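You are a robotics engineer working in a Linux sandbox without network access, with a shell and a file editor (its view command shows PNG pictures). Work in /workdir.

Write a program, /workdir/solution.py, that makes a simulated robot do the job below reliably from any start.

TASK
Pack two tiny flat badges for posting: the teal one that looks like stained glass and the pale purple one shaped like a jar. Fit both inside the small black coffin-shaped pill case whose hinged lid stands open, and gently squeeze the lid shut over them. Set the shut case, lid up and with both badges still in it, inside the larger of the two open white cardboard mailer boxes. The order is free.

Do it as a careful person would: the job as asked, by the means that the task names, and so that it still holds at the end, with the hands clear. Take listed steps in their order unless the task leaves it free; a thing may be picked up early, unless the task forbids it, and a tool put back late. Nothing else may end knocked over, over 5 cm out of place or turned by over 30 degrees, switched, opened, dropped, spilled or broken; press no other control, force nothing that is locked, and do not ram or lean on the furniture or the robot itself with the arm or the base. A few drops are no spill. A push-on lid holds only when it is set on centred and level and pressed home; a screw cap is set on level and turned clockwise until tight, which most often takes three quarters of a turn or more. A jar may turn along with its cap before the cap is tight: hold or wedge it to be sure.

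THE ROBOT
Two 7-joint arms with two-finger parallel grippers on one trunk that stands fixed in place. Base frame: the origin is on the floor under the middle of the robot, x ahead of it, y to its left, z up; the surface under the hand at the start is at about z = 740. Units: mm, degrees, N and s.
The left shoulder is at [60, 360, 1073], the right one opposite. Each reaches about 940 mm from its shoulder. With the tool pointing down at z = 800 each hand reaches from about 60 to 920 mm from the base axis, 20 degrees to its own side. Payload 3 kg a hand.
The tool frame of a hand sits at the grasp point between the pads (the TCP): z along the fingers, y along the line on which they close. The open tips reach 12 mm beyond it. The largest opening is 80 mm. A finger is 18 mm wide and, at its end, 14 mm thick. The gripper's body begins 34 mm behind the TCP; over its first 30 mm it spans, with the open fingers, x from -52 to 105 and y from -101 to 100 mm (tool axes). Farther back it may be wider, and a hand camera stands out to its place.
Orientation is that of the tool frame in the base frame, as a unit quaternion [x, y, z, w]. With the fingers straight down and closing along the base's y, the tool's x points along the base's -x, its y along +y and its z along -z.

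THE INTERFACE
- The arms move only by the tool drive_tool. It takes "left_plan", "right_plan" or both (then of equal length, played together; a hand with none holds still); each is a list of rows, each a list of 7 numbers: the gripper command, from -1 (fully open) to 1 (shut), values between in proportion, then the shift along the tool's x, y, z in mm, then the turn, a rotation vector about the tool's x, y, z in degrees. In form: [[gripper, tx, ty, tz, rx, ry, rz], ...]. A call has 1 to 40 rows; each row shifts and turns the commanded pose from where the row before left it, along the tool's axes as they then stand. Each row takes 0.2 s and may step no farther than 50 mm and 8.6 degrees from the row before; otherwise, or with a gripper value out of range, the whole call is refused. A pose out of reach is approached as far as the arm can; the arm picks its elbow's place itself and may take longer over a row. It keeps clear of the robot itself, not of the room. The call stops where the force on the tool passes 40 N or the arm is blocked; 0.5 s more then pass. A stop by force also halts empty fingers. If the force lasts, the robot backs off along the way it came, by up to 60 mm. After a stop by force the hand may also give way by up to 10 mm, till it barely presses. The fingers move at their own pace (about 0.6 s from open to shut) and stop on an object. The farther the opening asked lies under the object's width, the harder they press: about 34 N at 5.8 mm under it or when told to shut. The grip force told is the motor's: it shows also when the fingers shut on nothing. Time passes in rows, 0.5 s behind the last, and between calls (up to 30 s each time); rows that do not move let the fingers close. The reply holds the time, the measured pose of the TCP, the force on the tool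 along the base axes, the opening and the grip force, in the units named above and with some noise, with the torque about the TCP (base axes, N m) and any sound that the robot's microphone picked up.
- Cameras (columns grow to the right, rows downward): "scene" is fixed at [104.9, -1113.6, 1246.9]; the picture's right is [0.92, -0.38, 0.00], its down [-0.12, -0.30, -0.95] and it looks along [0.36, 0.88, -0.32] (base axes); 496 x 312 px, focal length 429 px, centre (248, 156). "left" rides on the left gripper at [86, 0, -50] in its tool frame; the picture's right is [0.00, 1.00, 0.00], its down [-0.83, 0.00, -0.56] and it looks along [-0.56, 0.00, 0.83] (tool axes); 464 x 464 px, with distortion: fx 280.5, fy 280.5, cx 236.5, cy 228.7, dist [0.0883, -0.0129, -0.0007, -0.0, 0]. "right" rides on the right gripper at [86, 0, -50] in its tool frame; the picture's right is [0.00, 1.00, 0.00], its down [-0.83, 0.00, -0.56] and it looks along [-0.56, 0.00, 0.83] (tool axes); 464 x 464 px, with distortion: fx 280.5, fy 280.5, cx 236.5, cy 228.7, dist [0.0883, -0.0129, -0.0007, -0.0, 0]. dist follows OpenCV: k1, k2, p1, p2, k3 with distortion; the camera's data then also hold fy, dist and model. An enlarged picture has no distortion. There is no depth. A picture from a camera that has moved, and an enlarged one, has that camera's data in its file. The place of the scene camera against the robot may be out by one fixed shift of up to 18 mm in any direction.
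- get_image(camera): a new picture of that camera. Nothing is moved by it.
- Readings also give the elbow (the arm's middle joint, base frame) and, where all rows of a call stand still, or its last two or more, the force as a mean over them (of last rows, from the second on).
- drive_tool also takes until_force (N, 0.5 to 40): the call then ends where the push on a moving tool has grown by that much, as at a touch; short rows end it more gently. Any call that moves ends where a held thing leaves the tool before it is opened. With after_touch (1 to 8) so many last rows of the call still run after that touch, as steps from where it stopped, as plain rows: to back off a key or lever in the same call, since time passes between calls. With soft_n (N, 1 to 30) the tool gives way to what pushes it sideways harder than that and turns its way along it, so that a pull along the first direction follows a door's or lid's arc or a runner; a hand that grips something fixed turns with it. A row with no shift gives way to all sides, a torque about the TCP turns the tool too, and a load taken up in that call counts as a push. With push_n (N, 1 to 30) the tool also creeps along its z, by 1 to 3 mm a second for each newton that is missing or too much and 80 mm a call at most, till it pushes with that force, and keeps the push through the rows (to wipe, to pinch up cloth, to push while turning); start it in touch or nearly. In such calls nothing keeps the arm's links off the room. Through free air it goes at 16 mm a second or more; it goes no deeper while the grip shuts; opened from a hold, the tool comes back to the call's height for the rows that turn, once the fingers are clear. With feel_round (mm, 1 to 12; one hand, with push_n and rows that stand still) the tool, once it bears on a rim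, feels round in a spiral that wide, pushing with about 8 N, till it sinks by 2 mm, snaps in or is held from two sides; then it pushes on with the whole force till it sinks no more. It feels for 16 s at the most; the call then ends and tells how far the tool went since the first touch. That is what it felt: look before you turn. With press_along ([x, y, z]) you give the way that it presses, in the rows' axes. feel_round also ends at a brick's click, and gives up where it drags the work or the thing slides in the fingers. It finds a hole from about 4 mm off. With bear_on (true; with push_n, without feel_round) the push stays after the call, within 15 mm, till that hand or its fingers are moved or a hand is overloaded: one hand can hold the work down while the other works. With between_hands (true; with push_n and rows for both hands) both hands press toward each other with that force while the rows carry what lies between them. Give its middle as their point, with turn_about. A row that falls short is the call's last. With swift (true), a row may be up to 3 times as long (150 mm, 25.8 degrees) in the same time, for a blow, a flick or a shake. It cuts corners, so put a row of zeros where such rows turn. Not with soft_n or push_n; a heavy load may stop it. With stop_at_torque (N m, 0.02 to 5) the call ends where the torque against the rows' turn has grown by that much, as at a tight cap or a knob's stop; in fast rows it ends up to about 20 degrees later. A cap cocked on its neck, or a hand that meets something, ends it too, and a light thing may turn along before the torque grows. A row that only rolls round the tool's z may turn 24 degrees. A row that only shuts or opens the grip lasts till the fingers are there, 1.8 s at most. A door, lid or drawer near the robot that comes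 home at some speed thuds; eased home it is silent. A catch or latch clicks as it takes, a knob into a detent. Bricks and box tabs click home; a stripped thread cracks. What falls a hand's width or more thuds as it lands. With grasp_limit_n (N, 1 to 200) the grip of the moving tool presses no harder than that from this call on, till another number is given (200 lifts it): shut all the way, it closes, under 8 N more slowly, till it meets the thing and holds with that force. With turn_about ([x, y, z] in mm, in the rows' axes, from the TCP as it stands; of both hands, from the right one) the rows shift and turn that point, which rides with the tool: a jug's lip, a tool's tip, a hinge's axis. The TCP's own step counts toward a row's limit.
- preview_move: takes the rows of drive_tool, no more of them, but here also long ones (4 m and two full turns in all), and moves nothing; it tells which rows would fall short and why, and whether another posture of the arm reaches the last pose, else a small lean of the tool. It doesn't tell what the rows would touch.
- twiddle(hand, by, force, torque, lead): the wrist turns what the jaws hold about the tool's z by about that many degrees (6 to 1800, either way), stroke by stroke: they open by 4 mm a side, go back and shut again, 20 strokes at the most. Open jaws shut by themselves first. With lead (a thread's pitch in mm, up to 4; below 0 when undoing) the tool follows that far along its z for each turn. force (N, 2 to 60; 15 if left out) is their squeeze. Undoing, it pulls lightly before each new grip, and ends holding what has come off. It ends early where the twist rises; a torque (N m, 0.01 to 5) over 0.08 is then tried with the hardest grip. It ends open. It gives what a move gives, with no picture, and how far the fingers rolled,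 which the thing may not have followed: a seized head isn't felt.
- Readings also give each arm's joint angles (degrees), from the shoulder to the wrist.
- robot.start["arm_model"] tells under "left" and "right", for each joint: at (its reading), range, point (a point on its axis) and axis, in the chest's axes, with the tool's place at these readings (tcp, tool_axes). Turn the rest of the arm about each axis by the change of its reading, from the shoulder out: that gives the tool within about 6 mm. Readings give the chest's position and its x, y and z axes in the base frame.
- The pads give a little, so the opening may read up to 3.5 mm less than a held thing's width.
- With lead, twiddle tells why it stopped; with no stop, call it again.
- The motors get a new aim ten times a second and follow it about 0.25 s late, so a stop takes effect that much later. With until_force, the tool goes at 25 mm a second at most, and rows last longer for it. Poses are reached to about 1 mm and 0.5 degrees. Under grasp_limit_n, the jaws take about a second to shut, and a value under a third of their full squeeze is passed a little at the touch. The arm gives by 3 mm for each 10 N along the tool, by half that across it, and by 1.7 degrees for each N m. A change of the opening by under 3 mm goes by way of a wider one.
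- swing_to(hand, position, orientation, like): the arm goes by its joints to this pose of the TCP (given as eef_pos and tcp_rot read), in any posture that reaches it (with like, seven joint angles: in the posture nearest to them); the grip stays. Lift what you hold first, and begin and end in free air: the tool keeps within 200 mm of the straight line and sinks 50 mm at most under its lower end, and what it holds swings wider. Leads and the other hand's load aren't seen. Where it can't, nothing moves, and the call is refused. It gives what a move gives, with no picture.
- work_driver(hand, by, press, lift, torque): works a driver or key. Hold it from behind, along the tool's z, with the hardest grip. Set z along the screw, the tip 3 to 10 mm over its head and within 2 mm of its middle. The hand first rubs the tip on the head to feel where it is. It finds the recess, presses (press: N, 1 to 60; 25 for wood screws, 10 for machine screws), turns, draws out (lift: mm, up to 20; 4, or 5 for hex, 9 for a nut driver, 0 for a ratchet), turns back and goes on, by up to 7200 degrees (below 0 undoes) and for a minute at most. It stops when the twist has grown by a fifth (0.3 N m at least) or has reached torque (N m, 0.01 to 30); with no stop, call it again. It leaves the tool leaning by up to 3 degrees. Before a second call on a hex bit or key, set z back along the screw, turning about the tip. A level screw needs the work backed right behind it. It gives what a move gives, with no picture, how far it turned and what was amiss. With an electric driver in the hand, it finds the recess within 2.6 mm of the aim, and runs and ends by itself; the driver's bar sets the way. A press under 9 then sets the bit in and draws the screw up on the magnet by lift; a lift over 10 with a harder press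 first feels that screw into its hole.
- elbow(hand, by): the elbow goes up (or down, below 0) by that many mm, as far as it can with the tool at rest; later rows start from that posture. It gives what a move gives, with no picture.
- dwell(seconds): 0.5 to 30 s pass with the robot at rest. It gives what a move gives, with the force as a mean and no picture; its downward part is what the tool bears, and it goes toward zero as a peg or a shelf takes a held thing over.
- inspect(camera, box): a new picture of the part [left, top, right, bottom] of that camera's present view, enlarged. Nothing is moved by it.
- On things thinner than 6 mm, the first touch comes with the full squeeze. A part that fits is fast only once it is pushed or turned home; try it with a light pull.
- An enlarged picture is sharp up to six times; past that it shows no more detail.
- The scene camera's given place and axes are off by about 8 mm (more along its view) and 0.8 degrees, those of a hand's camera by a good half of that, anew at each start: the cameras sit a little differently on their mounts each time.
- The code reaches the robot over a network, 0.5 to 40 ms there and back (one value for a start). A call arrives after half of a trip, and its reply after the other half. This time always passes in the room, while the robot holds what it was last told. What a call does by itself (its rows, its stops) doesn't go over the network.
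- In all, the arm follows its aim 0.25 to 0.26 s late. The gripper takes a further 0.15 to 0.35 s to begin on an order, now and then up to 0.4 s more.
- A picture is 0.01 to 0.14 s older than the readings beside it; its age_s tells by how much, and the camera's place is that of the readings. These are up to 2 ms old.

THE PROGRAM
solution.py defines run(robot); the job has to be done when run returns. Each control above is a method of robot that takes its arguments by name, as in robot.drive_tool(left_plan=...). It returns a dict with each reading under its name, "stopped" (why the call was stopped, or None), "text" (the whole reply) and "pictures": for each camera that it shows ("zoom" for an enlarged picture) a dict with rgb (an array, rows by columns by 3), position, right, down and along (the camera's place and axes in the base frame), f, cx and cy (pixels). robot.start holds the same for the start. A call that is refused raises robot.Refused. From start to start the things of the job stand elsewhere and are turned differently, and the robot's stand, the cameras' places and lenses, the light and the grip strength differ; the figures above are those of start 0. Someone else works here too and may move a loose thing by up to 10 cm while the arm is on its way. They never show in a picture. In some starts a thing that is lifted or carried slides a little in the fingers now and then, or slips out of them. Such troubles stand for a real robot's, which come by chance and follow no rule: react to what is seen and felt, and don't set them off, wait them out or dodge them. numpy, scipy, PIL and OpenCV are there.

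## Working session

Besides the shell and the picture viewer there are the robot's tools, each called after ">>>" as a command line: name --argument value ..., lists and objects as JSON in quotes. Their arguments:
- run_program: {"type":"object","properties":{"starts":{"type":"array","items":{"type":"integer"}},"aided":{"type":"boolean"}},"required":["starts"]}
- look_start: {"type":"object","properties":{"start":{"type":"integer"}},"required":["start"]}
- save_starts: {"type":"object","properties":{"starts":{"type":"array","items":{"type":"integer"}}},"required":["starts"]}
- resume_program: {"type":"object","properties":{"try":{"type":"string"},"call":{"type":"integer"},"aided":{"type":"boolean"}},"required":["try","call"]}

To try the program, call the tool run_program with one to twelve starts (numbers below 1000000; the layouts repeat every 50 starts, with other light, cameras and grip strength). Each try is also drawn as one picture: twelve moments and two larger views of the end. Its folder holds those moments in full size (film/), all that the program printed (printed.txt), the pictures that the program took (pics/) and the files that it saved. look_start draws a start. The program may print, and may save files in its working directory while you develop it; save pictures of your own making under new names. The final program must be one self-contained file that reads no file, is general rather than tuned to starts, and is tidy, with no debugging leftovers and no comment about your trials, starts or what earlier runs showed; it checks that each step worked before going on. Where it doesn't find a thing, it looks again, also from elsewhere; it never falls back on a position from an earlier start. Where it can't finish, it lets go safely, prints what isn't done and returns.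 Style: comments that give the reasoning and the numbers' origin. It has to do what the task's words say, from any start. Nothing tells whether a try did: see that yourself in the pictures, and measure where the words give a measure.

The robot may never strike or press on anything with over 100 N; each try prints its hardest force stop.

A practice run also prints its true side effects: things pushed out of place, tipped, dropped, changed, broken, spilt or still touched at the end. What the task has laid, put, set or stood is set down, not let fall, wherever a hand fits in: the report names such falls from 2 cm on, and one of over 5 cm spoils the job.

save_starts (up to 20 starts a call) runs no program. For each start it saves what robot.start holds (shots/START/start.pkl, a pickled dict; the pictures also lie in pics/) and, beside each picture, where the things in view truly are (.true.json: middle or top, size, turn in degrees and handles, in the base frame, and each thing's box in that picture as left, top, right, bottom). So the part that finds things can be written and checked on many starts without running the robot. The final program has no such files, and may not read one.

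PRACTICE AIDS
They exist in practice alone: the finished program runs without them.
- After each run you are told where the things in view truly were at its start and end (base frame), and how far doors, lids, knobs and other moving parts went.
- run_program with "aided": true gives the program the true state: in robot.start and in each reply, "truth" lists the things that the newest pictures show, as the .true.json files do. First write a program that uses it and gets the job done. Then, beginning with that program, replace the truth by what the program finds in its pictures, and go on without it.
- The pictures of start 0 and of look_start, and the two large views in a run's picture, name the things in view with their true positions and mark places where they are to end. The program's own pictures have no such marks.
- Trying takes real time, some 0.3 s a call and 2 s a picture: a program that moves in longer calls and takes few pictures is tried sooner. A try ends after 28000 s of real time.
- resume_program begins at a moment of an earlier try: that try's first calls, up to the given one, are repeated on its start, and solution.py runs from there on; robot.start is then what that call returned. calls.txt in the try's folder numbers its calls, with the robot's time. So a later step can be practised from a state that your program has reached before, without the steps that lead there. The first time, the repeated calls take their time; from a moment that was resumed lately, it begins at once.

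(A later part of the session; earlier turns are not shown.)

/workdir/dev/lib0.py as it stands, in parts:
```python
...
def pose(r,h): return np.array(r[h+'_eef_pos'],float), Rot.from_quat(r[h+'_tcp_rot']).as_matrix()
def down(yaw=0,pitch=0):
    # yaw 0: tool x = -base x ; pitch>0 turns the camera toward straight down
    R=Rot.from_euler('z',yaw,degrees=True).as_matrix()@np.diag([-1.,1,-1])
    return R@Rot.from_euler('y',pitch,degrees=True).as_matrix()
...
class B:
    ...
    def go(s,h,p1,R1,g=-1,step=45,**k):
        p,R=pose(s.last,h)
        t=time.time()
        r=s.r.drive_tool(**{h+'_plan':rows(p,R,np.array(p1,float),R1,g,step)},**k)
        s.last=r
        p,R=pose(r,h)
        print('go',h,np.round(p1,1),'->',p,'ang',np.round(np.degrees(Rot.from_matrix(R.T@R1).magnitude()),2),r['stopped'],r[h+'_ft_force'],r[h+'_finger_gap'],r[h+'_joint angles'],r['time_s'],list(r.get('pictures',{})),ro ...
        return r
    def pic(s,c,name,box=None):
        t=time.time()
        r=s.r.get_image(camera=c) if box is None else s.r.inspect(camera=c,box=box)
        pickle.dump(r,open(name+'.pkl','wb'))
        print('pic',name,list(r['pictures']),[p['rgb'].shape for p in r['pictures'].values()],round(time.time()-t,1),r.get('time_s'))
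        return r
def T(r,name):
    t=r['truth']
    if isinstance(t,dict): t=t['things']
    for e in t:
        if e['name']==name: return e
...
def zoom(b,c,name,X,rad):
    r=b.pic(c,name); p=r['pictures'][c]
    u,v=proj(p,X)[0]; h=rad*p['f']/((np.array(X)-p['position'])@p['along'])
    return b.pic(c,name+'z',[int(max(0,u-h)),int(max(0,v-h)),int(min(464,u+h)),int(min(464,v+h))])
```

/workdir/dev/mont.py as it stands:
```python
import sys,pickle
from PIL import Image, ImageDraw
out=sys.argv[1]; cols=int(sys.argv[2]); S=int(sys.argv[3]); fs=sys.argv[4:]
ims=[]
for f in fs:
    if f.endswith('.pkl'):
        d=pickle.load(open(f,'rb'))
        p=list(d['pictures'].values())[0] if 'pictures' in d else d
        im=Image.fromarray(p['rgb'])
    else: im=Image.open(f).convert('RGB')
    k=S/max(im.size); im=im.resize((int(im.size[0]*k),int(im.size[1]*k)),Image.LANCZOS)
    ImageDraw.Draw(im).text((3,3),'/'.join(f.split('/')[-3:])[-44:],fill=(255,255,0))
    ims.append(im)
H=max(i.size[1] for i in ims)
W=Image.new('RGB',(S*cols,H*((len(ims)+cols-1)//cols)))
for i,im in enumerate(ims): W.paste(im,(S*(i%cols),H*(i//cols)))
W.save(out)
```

>>> run_program --starts '[1]' --aided true

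```text
start 1: the program ran to its end; ended at 58 s after 55 calls; force stops 0; side effects: none; picture: runs/005_start1/film.png
truly, at the start (base frame, mm): stained glass badge middle [395.0, -326.0, 741.0], turned -151.0 degrees; hinged pill case middle [541.0, 58.0, 748.0], turned 5.0 degrees; skull jar badge middle [357.0, -74.0, 741.0], turned 102.0 degrees; pill case lid middle [510.0, 55.0, 772.0], turned to 115.0 degrees (shut 0.0, open 115.0); large white mailer box top [700.0, -211.0, 762.0], turned -132.0 degrees; right dust flap of the large white mailer box middle [637.0, -277.0, 844.0], turned to 125.0 degrees (shut 0.0, open 200.0); plush bat middle [677.0, 186.0, 793.0]; lid of the large white mailer box middle [622.0, -140.0, 817.0], turned to 192.4 degrees (shut 0.0, open 205.0); left dust flap of the large white mailer box middle [754.0, -149.0, 848.0], turned to 96.0 degrees (shut 0.0, open 200.0); tuck of the brown mailer box middle [795.0, -384.0, 884.0], turned to 78.0 degrees (shut 0.0, open 90.0); sealed tube of pins middle [586.0, 217.0, 756.0], turned -65.0 degrees; large white mailer box middle [700.0, -211.0, 794.0], turned -132.0 degrees; tuck of the large white mailer box middle [578.0, -100.0, 806.0], turned to 86.0 degrees (shut 0.0, open 90.0); string doll middle [608.0, 185.0, 752.0], turned -90.0 degrees; skeleton arm middle [600.0, 275.0, 753.0], turned to 0.8 degrees (shut -45.0, open 45.0); jointed skeleton toy middle [601.0, 325.0, 774.0], turned -90.0 degrees
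truly, at the end (base frame, mm): stained glass badge middle [395.0, -326.0, 741.0], turned -151.0 degrees; hinged pill case middle [541.0, 58.0, 748.0], turned 5.0 degrees; skull jar badge middle [357.0, -74.0, 741.0], turned 102.0 degrees; pill case lid middle [510.0, 55.0, 772.0], turned to 115.0 degrees (shut 0.0, open 115.0); large white mailer box top [700.0, -211.0, 762.0], turned -132.0 degrees; left dust flap of the large white mailer box middle [754.0, -149.0, 848.0], turned to 96.0 degrees (shut 0.0, open 200.0); tuck of the large white mailer box middle [578.0, -100.0, 806.0], turned to 86.0 degrees (shut 0.0, open 90.0); steel rod middle [549.0, -52.0, 744.0], turned -90.0 degrees; heart box lid middle [370.0, 31.0, 786.0], turned -90.0 degrees; tuck of the small white mailer box middle [896.0, -147.0, 836.0], turned to 80.0 degrees (shut 0.0, open 90.0); lid of the large white mailer box middle [622.0, -140.0, 817.0], turned to 192.4 degrees (shut 0.0, open 205.0); tuck of the brown mailer box middle [795.0, -384.0, 884.0], turned to 78.0 degrees (shut 0.0, open 90.0); heart box middle [370.0, 31.0, 761.0], turned -90.0 degrees; string doll middle [608.0, 185.0, 752.0], turned -90.0 degrees; right dust flap of the large white mailer box middle [637.0, -277.0, 844.0], turned to 125.0 degrees (shut 0.0, open 200.0); melting skull figurine middle [743.0, 36.0, 800.0], turned -90.0 degrees
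truly, parts that move: pill case lid turns from 0 (shut) to 115 (open) degrees: 115 at the start, 115 to 115 on the way, 115 at the end; right dust flap of the large white mailer box turns from 0 (shut) to 200 (open) degrees: 125 at the start, 125 to 125 on the way, 125 at the end; lid of the large white mailer box turns from 0 (shut) to 205 (open) degrees: 192.4 at the start, 192.4 to 192.4 on the way, 192.4 at the end; left dust flap of the large white mailer box turns from 0 (shut) to 200 (open) degrees: 96 at the start, 96 to 96 on the way, 96 at the end; tuck of the brown mailer box turns from 0 (shut) to 90 (open) degrees: 78 at the start, 78 to 78 on the way, 78 at the end; tuck of the large white mailer box turns from 0 (shut) to 90 (open) degrees: 86 at the start, 86 to 86 on the way, 86 at the end; skeleton arm turns from -45 (shut) to 45 (open) degrees: 0.8 at the start, 0.8 to 0.8 on the way, 0.8 at the end; skeleton leg turns from -45 (shut) to 45 (open) degrees: 9.3 at the start, 9.3 to 9.3 on the way, 9.3 at the end
': [0.0, 205.0]}, {'name': 'right dust flap of the small white mailer box', 'centre': [924.0, -229.0, 787.0], 'handles': [[925.0, -237.0, 808.0]], 'moves': 'turns', 'axis': [1.0, -0.04, 0.0], 'pivot': [926.0, -221.0, 768.0], 'now': 110.0, 'shut_open': [0.0, 200.0]}, {'name': 'gridded measuring board', 'centre': [664.0, -185.0, 752.0], 'size': [280.0, 443.0, 25.0], 'yaw': -85.0, 'tilt': 0, 'foot_top_z': [740.0, 765.0]}, {'name': 'small white mailer box', 'centre': [928.0, -148.0, 755.0], 'size': [150.0, 62.0, 30.0], 'yaw': -92.0, 'tilt': 0, 'foot_top_z': [740.0, 770.0]}]
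go left [583.3  60.  910.5] -> [582.6  59.7 908.6] ang 0.42 None [-0.4, -0.1, 0.9] 79.9 [12.5, 40.5, 16.7, 83.8, 4.5, 87.6, 27.2] 41.3 [] 1.5
pic c0 ['left'] [(464, 464, 3)] 1.1 None
{'name': 'hinged pill case', 'centre': [541.0, 58.0, 748.0], 'size': [43.0, 90.0, 16.0], 'yaw': 5.0, 'tilt': 0, 'foot_top_z': [740.0, 756.0]} {'name': 'pill case lid', 'centre': [510.0, 55.0, 772.0], 'handles': [[503.0, 55.0, 789.0]], 'moves': 'turns', 'axis': [0.17, -0.99, 0.0], 'pivot': [519.0, 69.0, 756.0], 'now': 115.0, 'shut_open': [0.0, 115.0]}
go left [584.3  58.  860.5] -> [584.   60.2 860.8] ang 0.12 None [0.4, 1.0, -0.4] 79.9 [12.8, 44.4, 16.1, 84.5, 3.9, 82.9, 26.0] 43.3 [] 0.8
pic c1 ['left'] [(464, 464, 3)] 0.8 None
pic c1z ['zoom'] [(464, 464, 3)] 0.5 None
{'name': 'hinged pill case', 'centre': [541.0, 58.0, 748.0], 'size': [43.0, 90.0, 16.0], 'yaw': 5.0, 'tilt': 0, 'foot_top_z': [740.0, 756.0]} {'name': 'pill case lid', 'centre': [510.0, 55.0, 772.0], 'handles': [[503.0, 55.0, 789.0]], 'moves': 'turns', 'axis': [0.17, -0.99, 0.0], 'pivot': [519.0, 69.0, 756.0], 'now': 115.0, 'shut_open': [0.0, 115.0]}
go left [521.  58. 900.] -> [521.9  56.6 900.6] ang 0.26 None [0.5, -0.2, -0.7] 79.9 [18.6, 15.5, 14.7, 126.5, -6.4, 38.6, 37.6] 46.0 [] 1.2
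pic c2 ['left'] [(464, 464, 3)] 1.0 None
pic c2z ['zoom'] [(464, 464, 3)] 0.5 None
go left [541.  78. 900.] -> [541.2  76.7 898.5] ang 0.3 None [-0.5, 0.3, 0.3] 79.9 [4.3, 17.9, 26.2, 125.1, -11.9, 39.6, -51.5] 50.1 [] 2.1
pic c3 ['left'] [(464, 464, 3)] 0.9 None
pic c3z ['zoom'] [(464, 464, 3)] 0.5 None
go left [541.  38. 900.] -> [539.8  37.6 901.6] ang 0.11 None [0.7, 0.1, 0.3] 79.9 [21.0, 18.8, 13.1, 121.1, -6.5, 40.6, 38.4] 54.1 [] 2.3
go left [541.  38. 900.] -> [541.2  37.8 899.9] ang 0.36 None [0.6, -0.1, 0.6] 79.9 [48.0, 19.2, -14.4, 120.9, 7.5, 40.5, 118.4] 57.2 [] 2.5
pic c4 ['left'] [(464, 464, 3)] 1.3 None
pic c4z ['zoom'] [(464, 464, 3)] 0.5 None
```

```bash
cd /workdir/runs/005_start1; cut -c1-230 printed.txt | head -70; python3 ../../dev/mont.py /workdir/pics/m.png 3 600 h0z.pkl h1z.pkl h2z.pkl h3z.pkl h4z.pkl b0.pkl;  python3 ../../dev/mont.py /workdir/pics/m2.png 3 600 j0.pkl j1z.pkl c1z.pkl c2z.pkl c3z.pkl c4z.pkl
```

```text
go left [ 500  250 1000] -> [498.5 251.9 999.7] ang 0.26 None [0.1, -0.7, -0.4] 79.9 [10.2, -11.1, 3.6, 142.5, 1.0, 48.3, 13.1] 1.1 [] 1.3
go right [ 500 -100  950] -> [499.1 -97.2 949.9] ang 0.2 None [-0.7, 0.0, 0.0] 80.0 [15.9, 3.8, 15.0, 133.6, -1.7, 42.8, 32.2] 2.6 [] 1.7
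go left [ 500.   132.1 1032.4] -> [ 502.6  131.2 1033.5] ang 0.31 None [-0.4, 0.6, -1.3] 79.9 [27.8, -9.0, -4.9, 137.3, 24.9, 46.3, -83.8] 6.7 [] 3.0
go left [ 500.   133.8 1025.5] -> [ 500.   132.3 1024.7] ang 0.13 None [0.0, 0.1, -0.7] 79.9 [29.8, -8.2, -12.8, 140.8, 58.9, 49.7, -114.2] 9.1 [] 1.3
pic h0 ['left'] [(464, 464, 3)] 1.5 None
pic h0z ['zoom'] [(464, 464, 3)] 0.8 None
go right [ 500 -100  950] -> [ 500.6 -102.6  950.6] ang 0.14 None [0.8, -0.1, 0.4] 80.0 [12.3, 3.6, 18.0, 133.8, -1.6, 43.0, -58.7] 13.3 [] 2.9
pic h1 ['left'] [(464, 464, 3)] 0.8 None
pic h1z ['zoom'] [(464, 464, 3)] 0.6 None
go right [ 500 -100  950] -> [500.4 -99.3 949.9] ang 0.49 None [-0.1, -0.5, -0.6] 19.9 [112.6, 30.8, -84.0, 131.4, 40.3, 52.2, 92.6] 21.4 [] 5.3
pic h2 ['left'] [(464, 464, 3)] 0.8 None
pic h2z ['zoom'] [(464, 464, 3)] 0.6 None
pic h3 ['left'] [(464, 464, 3)] 0.6 None
pic h3z ['zoom'] [(464, 464, 3)] 0.7 None
go right [ 500 -100  950] -> [ 499.9 -100.   950.3] ang 0.28 None [0.8, -0.4, 0.6] 19.9 [103.2, 12.2, -72.9, 133.2, 16.8, 44.5, 18.7] 25.5 [] 2.3
pic h4 ['left'] [(464, 464, 3)] 1.3 None
pic h4z ['zoom'] [(464, 464, 3)] 0.6 None
go left [ 500  300 1050] -> [ 500.9  301.5 1050.9] ang 0.26 None [-0.9, 0.1, -0.3] 79.9 [-0.8, -16.5, 8.0, 139.5, 3.0, 56.9, 5.2] 29.7 [] 2.8
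go right [443.3 -70.  910.5] -> [444.1 -69.8 911.2] ang 0.27 None [-0.1, -0.2, 0.0] 79.9 [79.5, 29.0, -52.9, 116.0, 35.8, 83.4, 7.1] 31.2 [] 1.4
pic j0 ['right'] [(464, 464, 3)] 1.4 None
{'name': 'skull jar badge', 'centre': [357.0, -74.0, 741.0], 'size': [24.0, 19.0, 2.0], 'yaw': 102.0, 'tilt': 0, 'foot_top_z': [740.0, 742.0]}
go right [400.3 -74.  810.5] -> [398.8 -74.6 809.8] ang 0.27 None [0.6, 0.2, 0.3] 79.9 [79.4, 35.7, -46.4, 124.1, 44.4, 72.0, 1.6] 33.5 [] 0.8
pic j1 ['right'] [(464, 464, 3)] 0.8 None
pic j1z ['zoom'] [(464, 464, 3)] 0.6 None
go right [ 650 -200 1050] -> [ 650.  -201.4 1048.5] ang 0.34 None [-0.2, 0.5, -0.7] 79.9 [73.8, 26.4, -67.3, 105.2, 26.7, 66.6, -2.3] 36.9 [] 2.1
go right [ 780 -200 1000] -> [ 781.4 -200.4 1000.1] ang 0.32 None [-0.1, 0.9, 0.0] 79.9 [44.4, 50.7, -51.7, 69.8, 38.6, 76.8, -4.9] 38.2 [] 1.0
pic b0 ['right'] [(464, 464, 3)] 0.8 None
[{'name': 'stained glass badge', 'centre': [395.0, -326.0, 741.0], 'size': [24.0, 19.0, 3.0], 'yaw': -151.0, 'tilt': 0, 'foot_top_z': [740.0, 743.0]}, {'name': 'hinged pill case', 'centre': [541.0, 58.0, 748.0], 'size': [43.0, 90.
go left [583.3  60.  910.5] -> [582.6  59.7 908.6] ang 0.42 None [-0.4, -0.1, 0.9] 79.9 [12.5, 40.5, 16.7, 83.8, 4.5, 87.6, 27.2] 41.3 [] 1.5
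pic c0 ['left'] [(464, 464, 3)] 1.1 None
{'name': 'hinged pill case', 'centre': [541.0, 58.0, 748.0], 'size': [43.0, 90.0, 16.0], 'yaw': 5.0, 'tilt': 0, 'foot_top_z': [740.0, 756.0]} {'name': 'pill case lid', 'centre': [510.0, 55.0, 772.0], 'handles': [[503.0, 55.0, 789.
go left [584.3  58.  860.5] -> [584.   60.2 860.8] ang 0.12 None [0.4, 1.0, -0.4] 79.9 [12.8, 44.4, 16.1, 84.5, 3.9, 82.9, 26.0] 43.3 [] 0.8
pic c1 ['left'] [(464, 464, 3)] 0.8 None
pic c1z ['zoom'] [(464, 464, 3)] 0.5 None
{'name': 'hinged pill case', 'centre': [541.0, 58.0, 748.0], 'size': [43.0, 90.0, 16.0], 'yaw': 5.0, 'tilt': 0, 'foot_top_z': [740.0, 756.0]} {'name': 'pill case lid', 'centre': [510.0, 55.0, 772.0], 'handles': [[503.0, 55.0, 789.
go left [521.  58. 900.] -> [521.9  56.6 900.6] ang 0.26 None [0.5, -0.2, -0.7] 79.9 [18.6, 15.5, 14.7, 126.5, -6.4, 38.6, 37.6] 46.0 [] 1.2
pic c2 ['left'] [(464, 464, 3)] 1.0 None
pic c2z ['zoom'] [(464, 464, 3)] 0.5 None
go left [541.  78. 900.] -> [541.2  76.7 898.5] ang 0.3 None [-0.5, 0.3, 0.3] 79.9 [4.3, 17.9, 26.2, 125.1, -11.9, 39.6, -51.5] 50.1 [] 2.1
pic c3 ['left'] [(464, 464, 3)] 0.9 None
pic c3z ['zoom'] [(464, 464, 3)] 0.5 None
go left [541.  38. 900.] -> [539.8  37.6 901.6] ang 0.11 None [0.7, 0.1, 0.3] 79.9 [21.0, 18.8, 13.1, 121.1, -6.5, 40.6, 38.4] 54.1 [] 2.3
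go left [541.  38. 900.] -> [541.2  37.8 899.9] ang 0.36 None [0.6, -0.1, 0.6] 79.9 [48.0, 19.2, -14.4, 120.9, 7.5, 40.5, 118.4] 57.2 [] 2.5
pic c4 ['left'] [(464, 464, 3)] 1.3 None
pic c4z ['zoom'] [(464, 464, 3)] 0.5 None
```

View /workdir/pics/m.png

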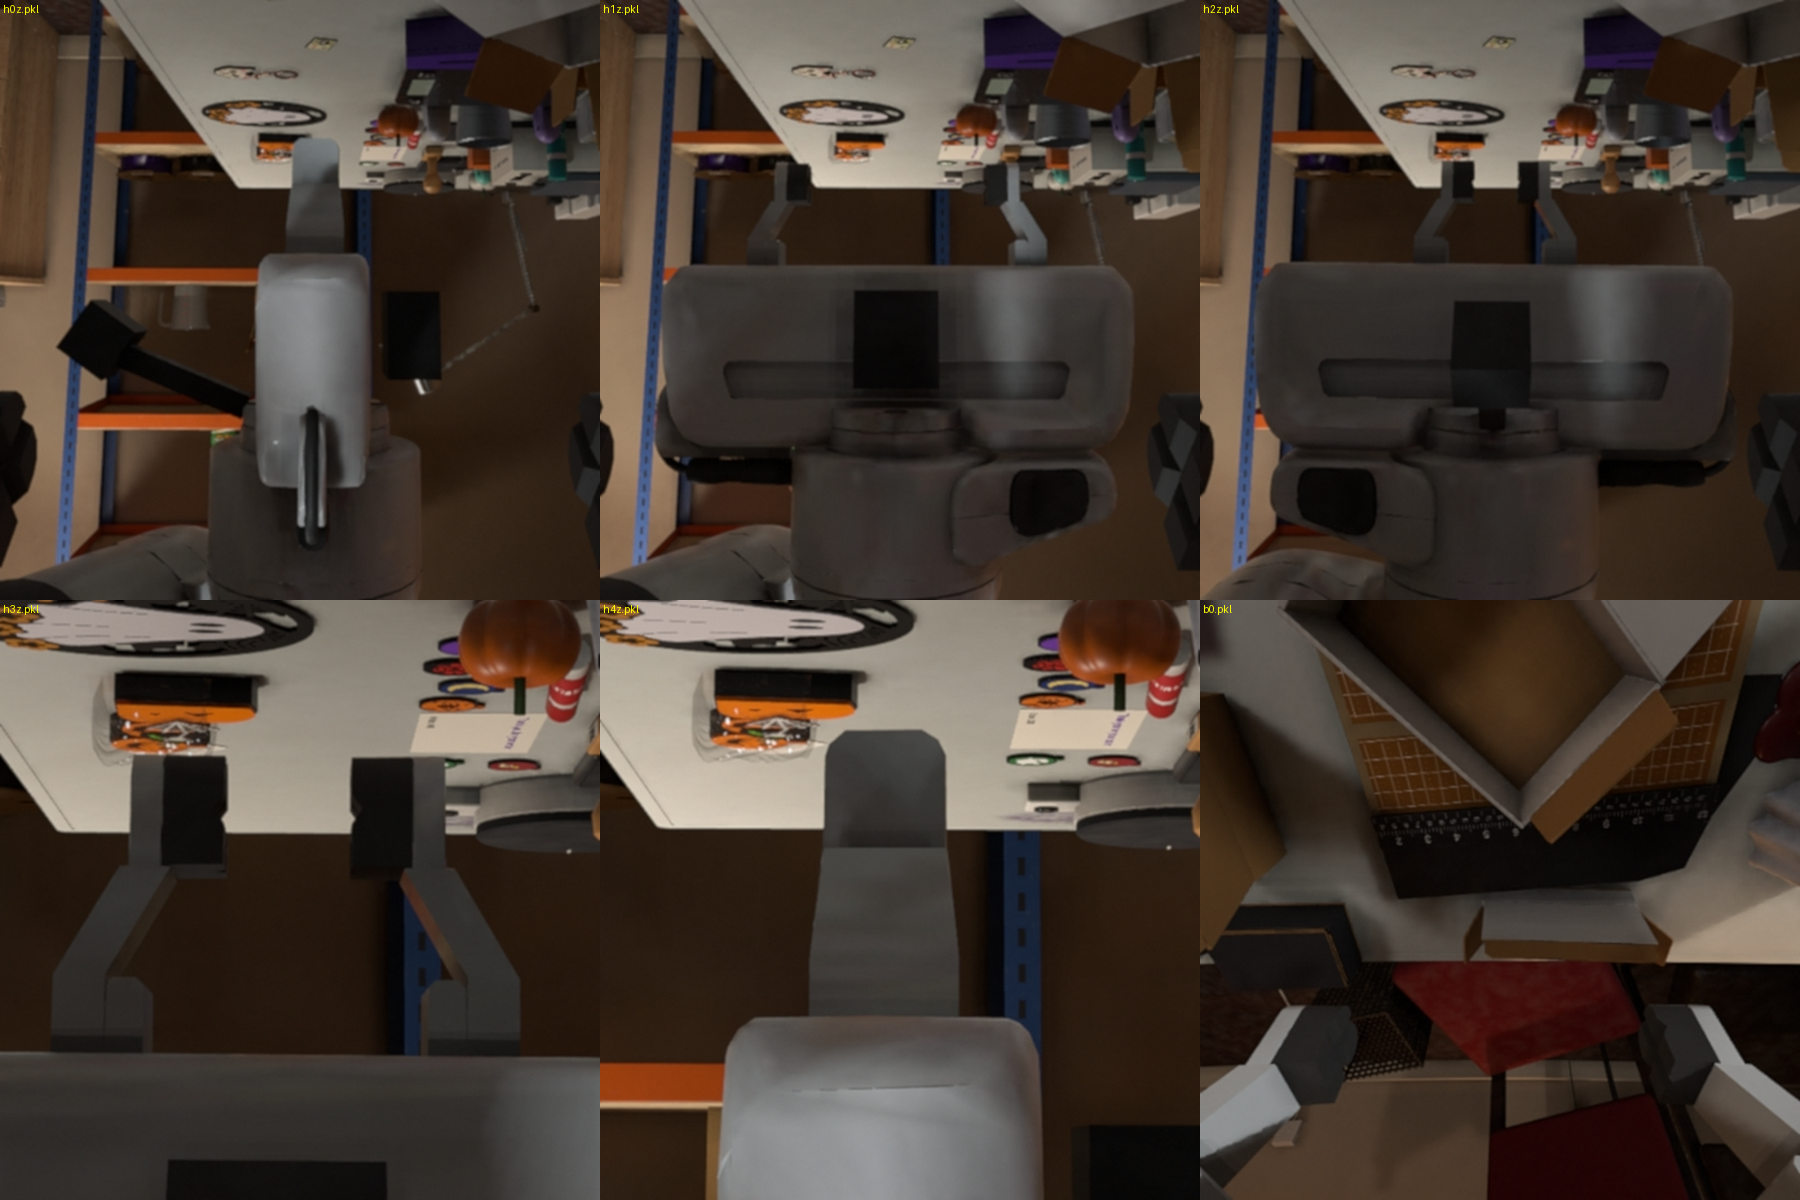

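View /workdir/pics/m2.png

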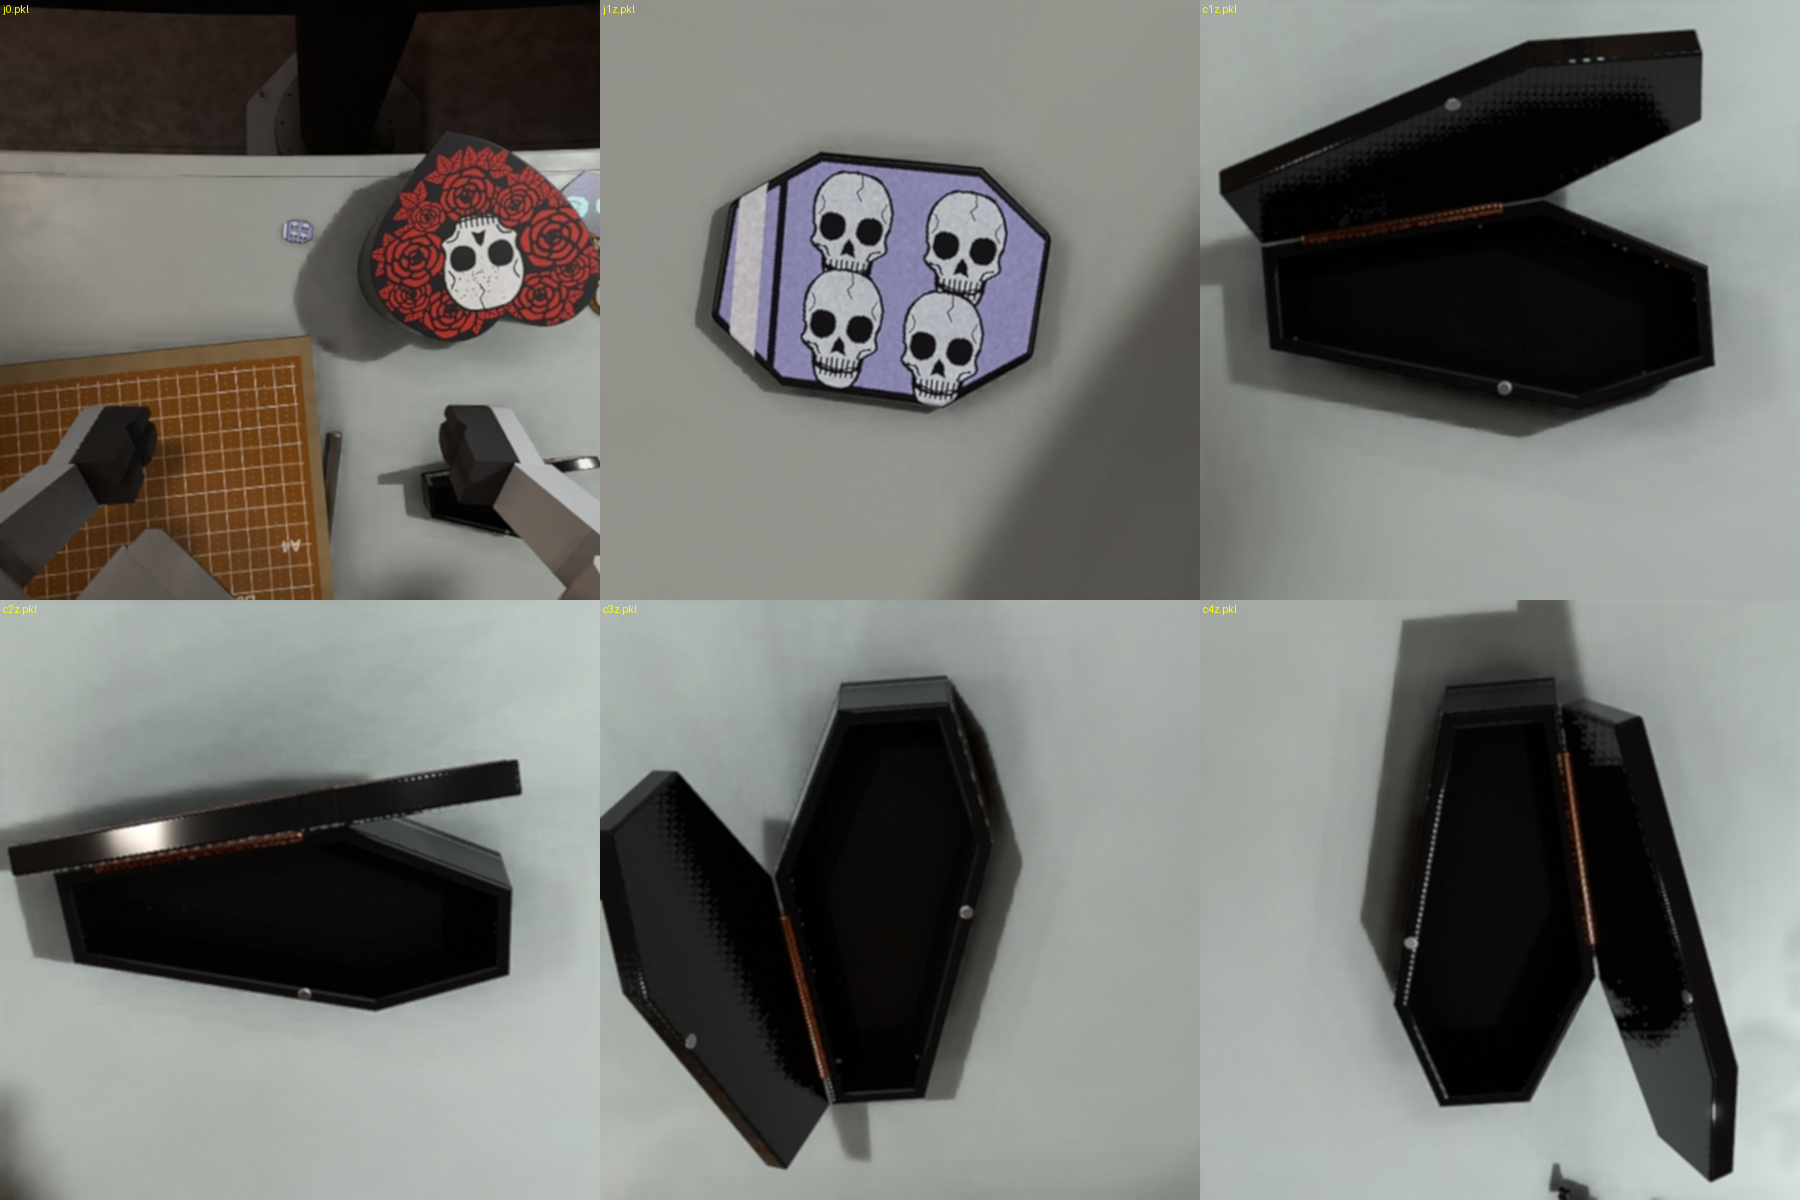

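```bash
cd /workdir; cat > dev/geo.py <<'E'
import numpy as np, cv2, pickle
from scipy.spatial.transform import Rotation as Rot
from scipy.optimize import least_squares
class View:
    def __init__(s,p,fix=np.zeros(6),half=0.0):
        s.rgb=p['rgb']; s.C0=np.array(p['position'],float)
        R=np.array([p['right'],p['down'],p['along']],float).T
        u,_,vt=np.linalg.svd(R); s.R0=u@vt
        s.K=np.array([[p['f'],0,p['cx']-half],[0,p.get('fy',p['f']),p['cy']-half],[0,0,1]])
        s.dist=np.array(p.get('dist',np.zeros(5)),float)
        s.mount(fix)
    def mount(s,fix):
        s.C=s.C0+s.R0@fix[:3]; s.R=s.R0@Rot.from_rotvec(np.radians(fix[3:6])).as_matrix()
    def norm(s,uv):
        return cv2.undistortPointsIter(np.array(uv,float).reshape(-1,1,2),s.K,s.dist,None,None,(3,30,1e-9)).reshape(-1,2) if hasattr(cv2,'undistortPointsIter') else cv2.undistortPoints(np.array(uv,float).reshape(-1,1,2),s.K,s.dist).reshape(-1,2)
    def rays(s,uv):
        n=s.norm(uv); d=np.c_[n,np.ones(len(n))]@s.R.T
        return d/np.linalg.norm(d,axis=1,keepdims=True)
    def proj(s,X):
        X=np.asarray(X,float); c=(X-s.C)@s.R
        x=c[...,0]/c[...,2]; y=c[...,1]/c[...,2]
        k1,k2,p1,p2,k3=s.dist; r=x*x+y*y; f=1+k1*r+k2*r*r+k3*r**3
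        x,y=x*f+2*p1*x*y+p2*(r+2*x*x),y*f+p1*(r+2*y*y)+2*p2*x*y
        return np.stack([s.K[0,0]*x+s.K[0,2],s.K[1,1]*y+s.K[1,2]],-1)
    def onz(s,uv,z):
        d=s.rays(uv); return s.C+d*((z-s.C[2])/d[:,2:3])
def load(f,**k):
    d=pickle.load(open(f,'rb')); return View(list(d['pictures'].values())[0],**k)
def feats(v):
    g=cv2.cvtColor(v.rgb,cv2.COLOR_RGB2GRAY)
    kp,de=cv2.SIFT_create(contrastThreshold=0.02,enable_precise_upscale=True).detectAndCompute(g,None)
    return np.array([k.pt for k in kp]),de
def matches(views):
    F=[feats(v) for v in views]; out=[]
    for i in range(len(views)):
        for j in range(i):
            m=cv2.BFMatcher().knnMatch(F[i][1],F[j][1],k=2)
            m=np.array([(a.queryIdx,a.trainIdx) for a,b in m if a.distance<0.75*b.distance]).reshape(-1,2)
            if len(m)>5: out.append((i,j,F[i][0][m[:,0]],F[j][0][m[:,1]]))
    return out
def meet(a,b,pa,pb):
    da,db=a.rays(pa),b.rays(pb); n=np.cross(da,db); B=b.C-a.C
    nn=(n*n).sum(1)
    ta=(np.cross(B,db)*n).sum(1)/nn; tb=(np.cross(B,da)*n).sum(1)/nn
    gap=(n@B)/np.sqrt(nn)
    return (a.C+da*ta[:,None]+b.C+db*tb[:,None])/2,gap,np.hypot(ta,tb),np.minimum(ta,tb)
def calib(views,verbose=True):
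    M=matches(views); x=np.zeros(6)
    for gate,sc in ((20,3),(3,.5),(1.2,.3)):
        for v in views: v.mount(x)
        S=[]
        for i,j,pa,pb in M:
            X,g,t,tm=meet(views[i],views[j],pa,pb)
            ok=(np.abs(g/t*280)<gate)&(tm>110)&(X[:,2]>720)&(X[:,2]<900)
            if ok.sum()>3: S.append((i,j,pa[ok],pb[ok]))
        def res(x):
            for v in views: v.mount(x)
            r=[]
            for i,j,pa,pb in S:
                X,g,t,_=meet(views[i],views[j],pa,pb); r.append(g/t*280)
            return np.concatenate(r+[x*np.array([.05]*3+[.4]*3)])
        o=least_squares(res,x,loss='cauchy',f_scale=sc); x=o.x
        if verbose: print(np.round(x,2),len(o.fun),'med',np.round(np.median(np.abs(o.fun)),3),'sd',np.round(np.sqrt(np.diag(np.linalg.inv(o.jac.T@o.jac)))*.25,2))
    res(x)
    Z=np.concatenate([meet(views[i],views[j],pa,pb)[0][:,2] for i,j,pa,pb in S])
    if verbose: print([(i,j,len(pa)) for i,j,pa,pb in S]); print(np.histogram(Z,np.arange(734,766,1))[0])
    return x
E
cd runs/005_start1; python3 - <<'E'
import sys; sys.path.insert(0,'/workdir/dev')
from geo import *
print(cv2.__version__)
d=pickle.load(open('/workdir/shots/1/start.pkl','rb'))
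for half in (0,.5):
    V=[View(d['pictures']['left'],half=half)]+[load(f+'.pkl',half=half) for f in 'c0 c1 c2 c3 c4'.split()]
    x=calib(V)
# zoom vs parent
for n in 'c1 c2 c3 c4 j1 h0 h3'.split():
    for half in (0,.5):
        a=load(n+'.pkl',half=half); z=load(n+'z.pkl',half=half)
        u,v=np.meshgrid(np.arange(z.rgb.shape[1]),np.arange(z.rgb.shape[0]))
        X=z.C+z.rays(np.c_[u.ravel(),v.ravel()])*200
        m=a.proj(X).reshape(*u.shape,2).astype(np.float32)
        w=cv2.remap(cv2.cvtColor(a.rgb,cv2.COLOR_RGB2GRAY),m,None,cv2.INTER_CUBIC).astype(np.float32)
        g=cv2.GaussianBlur(cv2.cvtColor(z.rgb,cv2.COLOR_RGB2GRAY).astype(np.float32),(0,0),1.5)
        _,W=cv2.findTransformECC(w,g,np.eye(2,3,dtype=np.float32),cv2.MOTION_TRANSLATION)
        print(n,half,z.K[0,0]/a.K[0,0],W[:,2],z.C-a.C,np.degrees(Rot.from_matrix(a.R.T@z.R).magnitude()))
E
```

```text
4.12.0
[  2.27  -2.71 -10.69  -0.38   0.23  -0.14] 592 med 0.197 sd [0.11 0.11 0.12 0.02 0.02 0.02]
[  2.61  -2.93 -10.79  -0.42   0.14  -0.11] 560 med 0.172 sd [0.14 0.14 0.15 0.03 0.03 0.03]
[  2.68  -2.92 -10.84  -0.43   0.13  -0.11] 521 med 0.159 sd [0.17 0.16 0.18 0.04 0.04 0.04]
[(1, 0, 58), (2, 0, 11), (2, 1, 168), (3, 0, 25), (3, 1, 34), (3, 2, 34), (4, 0, 12), (4, 1, 38), (4, 2, 23), (4, 3, 15), (5, 0, 27), (5, 1, 33), (5, 2, 29), (5, 3, 8)]
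[ 4  6  1  1 13 17 10 13 23 46 28 22 14 13 41 44 22 17 13  4  9  5  6  7
 14  6  1  3  1  2  1]
[  2.2   -2.93 -10.88  -0.34   0.17  -0.14] 593 med 0.185 sd [0.11 0.11 0.12 0.02 0.02 0.02]
[  2.58  -3.12 -10.96  -0.39   0.07  -0.11] 559 med 0.171 sd [0.14 0.14 0.15 0.03 0.03 0.03]
[  2.65  -3.12 -10.99  -0.39   0.06  -0.11] 518 med 0.151 sd [0.16 0.16 0.17 0.04 0.04 0.03]
[(1, 0, 58), (2, 0, 11), (2, 1, 167), (3, 0, 25), (3, 1, 34), (3, 2, 34), (4, 0, 12), (4, 1, 38), (4, 2, 23), (4, 3, 15), (5, 0, 27), (5, 1, 31), (5, 2, 29), (5, 3, 8)]
[ 6  4  1  2 12 18  8 14 23 44 25 24 14 16 40 48 20 16 12  6  7  4  8  4
 11  9  2  4  0  1  2]
c1 0 2.7992869875222817 [1.105966 0.350237] [0. 0. 0.] 0.0
c1 0.5 2.7992869875222817 [ 0.28193128 -0.5178864 ] [0. 0. 0.] 0.0
c2 0 3.138680926916221 [0.97146326 1.228813  ] [0. 0. 0.] 0.0
c2 0.5 3.138680926916221 [-0.06063706  0.18396598] [0. 0. 0.] 0.0
c3 0 3.11729055258467 [0.6865893  0.86150765] [0. 0. 0.] 0.0
c3 0.5 3.11729055258467 [-0.30028525 -0.13073723] [0. 0. 0.] 0.0
c4 0 3.158645276292335 [1.0196337 1.2477144] [0. 0. 0.] 0.0
c4 0.5 3.158645276292335 [-0.02063543  0.19759504] [0. 0. 0.] 0.0
j1 0 6.540819964349376 [1.7794349 1.5416749] [0. 0. 0.] 0.0
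j1 0.5 6.540819964349376 [-0.6196178  -0.98621964] [0. 0. 0.] 0.0
h0 0 2.087344028520499 [0.39900175 0.2077673 ] [0. 0. 0.] 0.0
h0 0.5 2.087344028520499 [-0.12882602 -0.33835942] [0. 0. 0.] 0.0
h3 0 6.034581105169341 [1.6971967  0.60504544] [0.  0.1 0. ] 0.0
h3 0.5 6.034581105169341 [-0.28536025 -1.2016965 ] [0.  0.1 0. ] 0.0
```

```bash
cd /workdir; sed -i 's/half=0.0/half=0.5/' dev/geo.py; cd runs/005_start1; python3 - <<'E'
import sys; sys.path.insert(0,'/workdir/dev')
from geo import *
np.set_printoptions(precision=1,suppress=True)
fix=np.array([2.65,-3.12,-10.99,-0.39,0.06,-0.11])
V={n:load(n+'z.pkl',fix=fix) for n in 'c1 c2 c3 c4 h0 h1 h2 h3 h4'.split()}
off={'c1':(1200,0),'c2':(0,600),'c3':(600,600),'c4':(1200,600),'h0':(0,0),'h1':(600,0),'h2':(1200,0),'h3':(0,600),'h4':(600,600)}
def uv(n,p): return (np.array(p,float).reshape(-1,2)-off[n]+.5)*max(V[n].rgb.shape)/600-.5
def tri(**k):
    A=np.zeros((3,3));b=np.zeros(3);L=[]
    for n,p in k.items():
        d=V[n].rays(uv(n,p))[0]; P=np.eye(3)-np.outer(d,d); A+=P; b+=P@V[n].C; L.append((P,V[n].C))
    X=np.linalg.solve(A,b); return X,max(np.linalg.norm(P@(X-C)) for P,C in L)
P=dict(footh=tri(c1=(1263,247),c3=(833,1103),c4=(1555,708)),footf=tri(c1=(1271,347),c2=(75,962),c3=(924,1097),c4=(1440,712)),
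 shf=tri(c1=(1580,408),c2=(376,1010),c3=(992,842),c4=(1395,1004)),headf=tri(c1=(1714,365),c2=(509,973),c3=(950,705),c4=(1440,1106)),
 headh=tri(c1=(1707,266),c2=(511,888),c3=(838,711),c4=(1530,1101)),shh=tri(c1=(1546,201),c3=(777,877),c4=(1596,977)),
 mag=tri(c1=(1504,387),c2=(304,994),c3=(966,912),c4=(1410,943)),lmag=tri(c1=(1452,104),c3=(690,1041),c4=(1688,998)),
 lfo=tri(c1=(1221,172),c2=(8,847),c4=(1642,717)),lfi=tri(c1=(1220,190),c2=(13,876),c3=(786,1169),c4=(1617,722)),
 lho=tri(c1=(1696,30),c2=(518,760),c4=(1733,1172)),lhi=tri(c1=(1701,54),c2=(521,793),c4=(1711,1181)),
 lhh=tri(c1=(1700,119),c3=(677,772),c4=(1659,1135)),lso=tri(c1=(1528,42),c4=(1738,1068)),
 h1=tri(c1=(1302,241),c2=(95,870),c3=(826,1077),c4=(1564,754)),h2=tri(c1=(1502,208),c2=(301,836),c3=(785,916),c4=(1591,943)))
f=(P['footh'][0]+P['footf'][0])/2; h=(P['headh'][0]+P['headf'][0])/2
c=(f+h)/2; y=(h-f); y[2]=0; y/=np.linalg.norm(y); x=np.cross(y,[0,0,1]); print(c,np.degrees(np.arctan2(x[1],x[0])))
for k,(X,e) in P.items(): print(k,np.array([(X-c)@x,(X-c)@y,X[2]]),round(e,2))
print('inner',[(np.array([(X-c)@x,(X-c)@y])) for X in V['c1'].onz(uv('c1',[(1283,337),(1579,394),(1701,355),(1695,274)]),756)])
# hand
for n,st,pts,ax,val in (('h0','st0',[(100,297),(58,346),(106,379),(146,331),(247,408),(385,292),(440,292),(440,378)],1,0),('h0','st0',[(257,256),(369,256),(257,485)],1,95),('h1','st1',[(662,275),(1133,275),(900,266)],0,-20),('h1','st1',[(854,291),(938,291),(938,388)],0,-52),('h2','st2',[(1453,301),(1530,301),(1490,265)],0,90),('h3','st2',[(132,757),(226,757),(351,757),(444,757),(446,868),(130,866),(52,975),(520,975),(520,1050),(227,876)],0,5),('h4','st3',[(848,730),(922,730),(827,756),(944,756),(825,847),(946,847),(809,970),(959,970)],1,22)):
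    d=pickle.load(open(st+'.pkl','rb')); p=np.array(d['right_eef_pos']); R=Rot.from_quat(d['right_tcp_rot']).as_matrix()
    D=V[n].rays(uv(n,pts))@R; C=(V[n].C-p)@R
    print(n,C); print(C+D*((val-C[ax])/D[:,ax:ax+1]))
E
```

```text
[540.5  58.2 754.6] -1.9879291475615724
footh [-10.3 -46.1 754.9] 0.15
footf [ 10.3 -44.1 754. ] 0.43
shf [ 19.9  19.3 754.4] 0.36
headf [ 10.   46.2 754.7] 0.34
headh [-10.   44.  754.7] 0.27
shh [-21.9  10.6 755.1] 0.42
mag [ 16.3   3.9 754.8] 0.11
lmag [-34.8  -6.6 788. ] 0.12
lfo [-23.6 -50.7 771. ] 0.2
lfi [-19.4 -50.1 773.3] 0.55
lho [-49.   34.3 787.5] 0.19
lhi [-44.4  35.  789.6] 0.21
lhh [-36.6  38.4 771.9] 0.14
lso [-45.    5.9 791.5] 0.1
h1 [-12.  -38.1 756.1] 0.31
h2 [-20.2   1.9 755.6] 0.26
inner [array([  7.7, -41.1]), array([16.9, 19.1]), array([ 8.1, 43.5]), array([-8.2, 41.6])]
h0 [ -3.1 338.4 -47.7]
[[ 94.3   0.  -47.6]
 [111.3   0.  -68.6]
 [ 89.7   0.  -82.4]
 [ 73.4   0.  -62.1]
 [ 28.6   0.  -94.1]
 [-31.    0.  -44.9]
 [-55.2   0.  -44.8]
 [-54.3   0.  -81.3]]
h0 [ -3.1 338.4 -47.7]
[[  17.6   95.   -34.6]
 [ -18.2   95.   -34.4]
 [  16.2   95.  -103.4]]
h1 [-343.3   -1.7  -47.9]
[[-20.   98.1 -38.2]
 [-20.  -99.9 -37.6]
 [-20.   -1.9 -34.1]]
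h1 [-343.3   -1.7  -47.9]
[[-52.   15.4 -44.9]
 [-52.  -16.3 -44.8]
 [-52.  -16.1 -80. ]]
h2 [340.1   3.4 -46.3]
[[ 90.  -12.3 -48.7]
 [ 90.   12.6 -48.5]
 [ 90.   -0.5 -37.1]]
h3 [340.2   3.4 -46.3]
[[  5.  -24.2  12.2]
 [  5.   -9.5  12.3]
 [  5.    9.9  12.5]
 [  5.   24.4  12.6]
 [  5.   24.6  -4.7]
 [  5.  -24.1  -4.9]
 [  5.  -35.6 -21.7]
 [  5.   35.9 -21. ]
 [  5.   35.8 -32.4]
 [  5.   -9.1  -6.3]]
h4 [ -1.2 340.9 -48.6]
[[  5.3  22.   13.2]
 [ -5.7  22.   13.3]
 [  8.3  22.    9.3]
 [ -9.   22.    9.4]
 [  8.5  22.   -4.3]
 [ -9.3  22.   -4.2]
 [ 10.7  22.  -22.3]
 [-11.1  22.  -22.3]]
```

```bash
cd /workdir; cat dev/lib0.py > solution.py; cat >> solution.py <<'E'
def run(robot):
    b=B(robot)
    def settle(h):
        b.last=r=robot.dwell(seconds=0.5); print('   dwell',r[h+'_eef_pos'],r[h+'_tcp_rot'],r[h+'_ft_force'],r[h+'_finger_gap'],r[h+'_grasp_force'])
    def G(w): return 1-w/40
    def exact(h,p,R,g,**k):
        b.go(h,p,R,g,**k); settle(h); b.go(h,p,R,g); settle(h)
    def raw(h,rows,**k):
        b.last=r=robot.drive_tool(**{h+'_plan':rows},**k); print('raw',k,r['text'].replace('\n',' | ')); return r
    h='right'
    t=T(robot.start,'stained glass badge'); c=np.array(t['centre']); yaw=(t['yaw']+90)%180-90
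    R=down(yaw)
    exact(h,[c[0],c[1],900],R,G(40))
    exact(h,[c[0],c[1],830],R,G(40))
    r=zoom(b,h,'a',c,30); t=T(r,'stained glass badge'); print(t)
    c=np.array(t['centre']); yaw=(t['yaw']+90)%180-90; R=down(yaw)
    exact(h,[c[0],c[1],760],R,G(40))
    raw(h,[[G(40),0,0,1,0,0,0]]*12,until_force=2); settle(h); settle(h)
    raw(h,[[1,0,0,0,0,0,0]],grasp_limit_n=10); settle(h)
    zoom(b,h,'b',c,30)
    p,_=pose(b.last,h)
    b.go(h,p+[0,0,30],R,1,step=10); settle(h)
    r=zoom(b,h,'c',c+[0,0,30],30); print(T(r,'stained glass badge'))
    b.go(h,p+[0,0,150],R,1); settle(h)
    b.go('left',[450,400,1050],down(0))
    t=T(b.last,'hinged pill case') or T(robot.start,'hinged pill case')
    def spot(t,x,y,z):
        a=np.radians(t['yaw']-7); return np.array([t['centre'][0]+x*np.cos(a)-y*np.sin(a),t['centre'][1]+x*np.sin(a)+y*np.cos(a),z])
    b.go(h,spot(t,0,6,900),down(t['yaw']-7),1)
    r=b.pic(h,'d'); t=T(r,'hinged pill case'); print(t)
    exact(h,spot(t,0,6,830),down(t['yaw']-7),1)
    r=zoom(b,h,'e',t['centre'],60); t=T(r,'hinged pill case'); print(t,T(r,'stained glass badge'))
    R=down(t['yaw']-7)
    exact(h,spot(t,-0.5,6,775),R,1)
    raw(h,[[1,0,0,2,0,0,0]]*15,until_force=2); settle(h)
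    raw(h,[[G(23),0,0,0,0,0,0]]); settle(h)
    b.go(h,spot(t,-0.5,6,830),R,G(23),step=10); settle(h)
    r=zoom(b,h,'f',t['centre'],60); t=T(r,'hinged pill case'); print(t,T(r,'stained glass badge'))
    # lid
    R=down(t['yaw']-7+11.6)
    H=spot(t,-20.2-1.6,1.9+8,755.8); a=np.radians(t['yaw']-7+11.6); n=np.array([np.cos(a),np.sin(a),0]); Z=np.array([0,0,1.])
    def tip(th,r=28):
        th=np.radians(th); return H+r*(np.cos(th)*n+np.sin(th)*Z)+5*(-np.sin(th)*n+np.cos(th)*Z)-8*n+Z*11
    b.go(h,H-42*n+Z*70,R,1); b.go(h,H-42*n+Z*39,R,1,step=10)
    for th in (110,90,70,50,30,15):
        b.go(h,tip(th),R,1,step=3); r=b.pic(h,'g%d'%th); print(th,T(r,'pill case lid')['now'],T(r,'hinged pill case'))
    raw(h,[[1,0,0,1,0,0,0]]*15,until_force=3); settle(h); r=b.pic(h,'h'); print(T(r,'pill case lid')['now'])
    raw(h,[[1,0,0,.5,0,0,0]]*10,until_force=5); settle(h); r=b.pic(h,'h'); print(T(r,'pill case lid')['now'])
    b.go(h,spot(t,-0.5,6,830),R,-1,step=10); settle(h)
    r=zoom(b,h,'i',t['centre'],60); print(T(r,'hinged pill case'),T(r,'pill case lid'))
E
```

```text
(no output)
```

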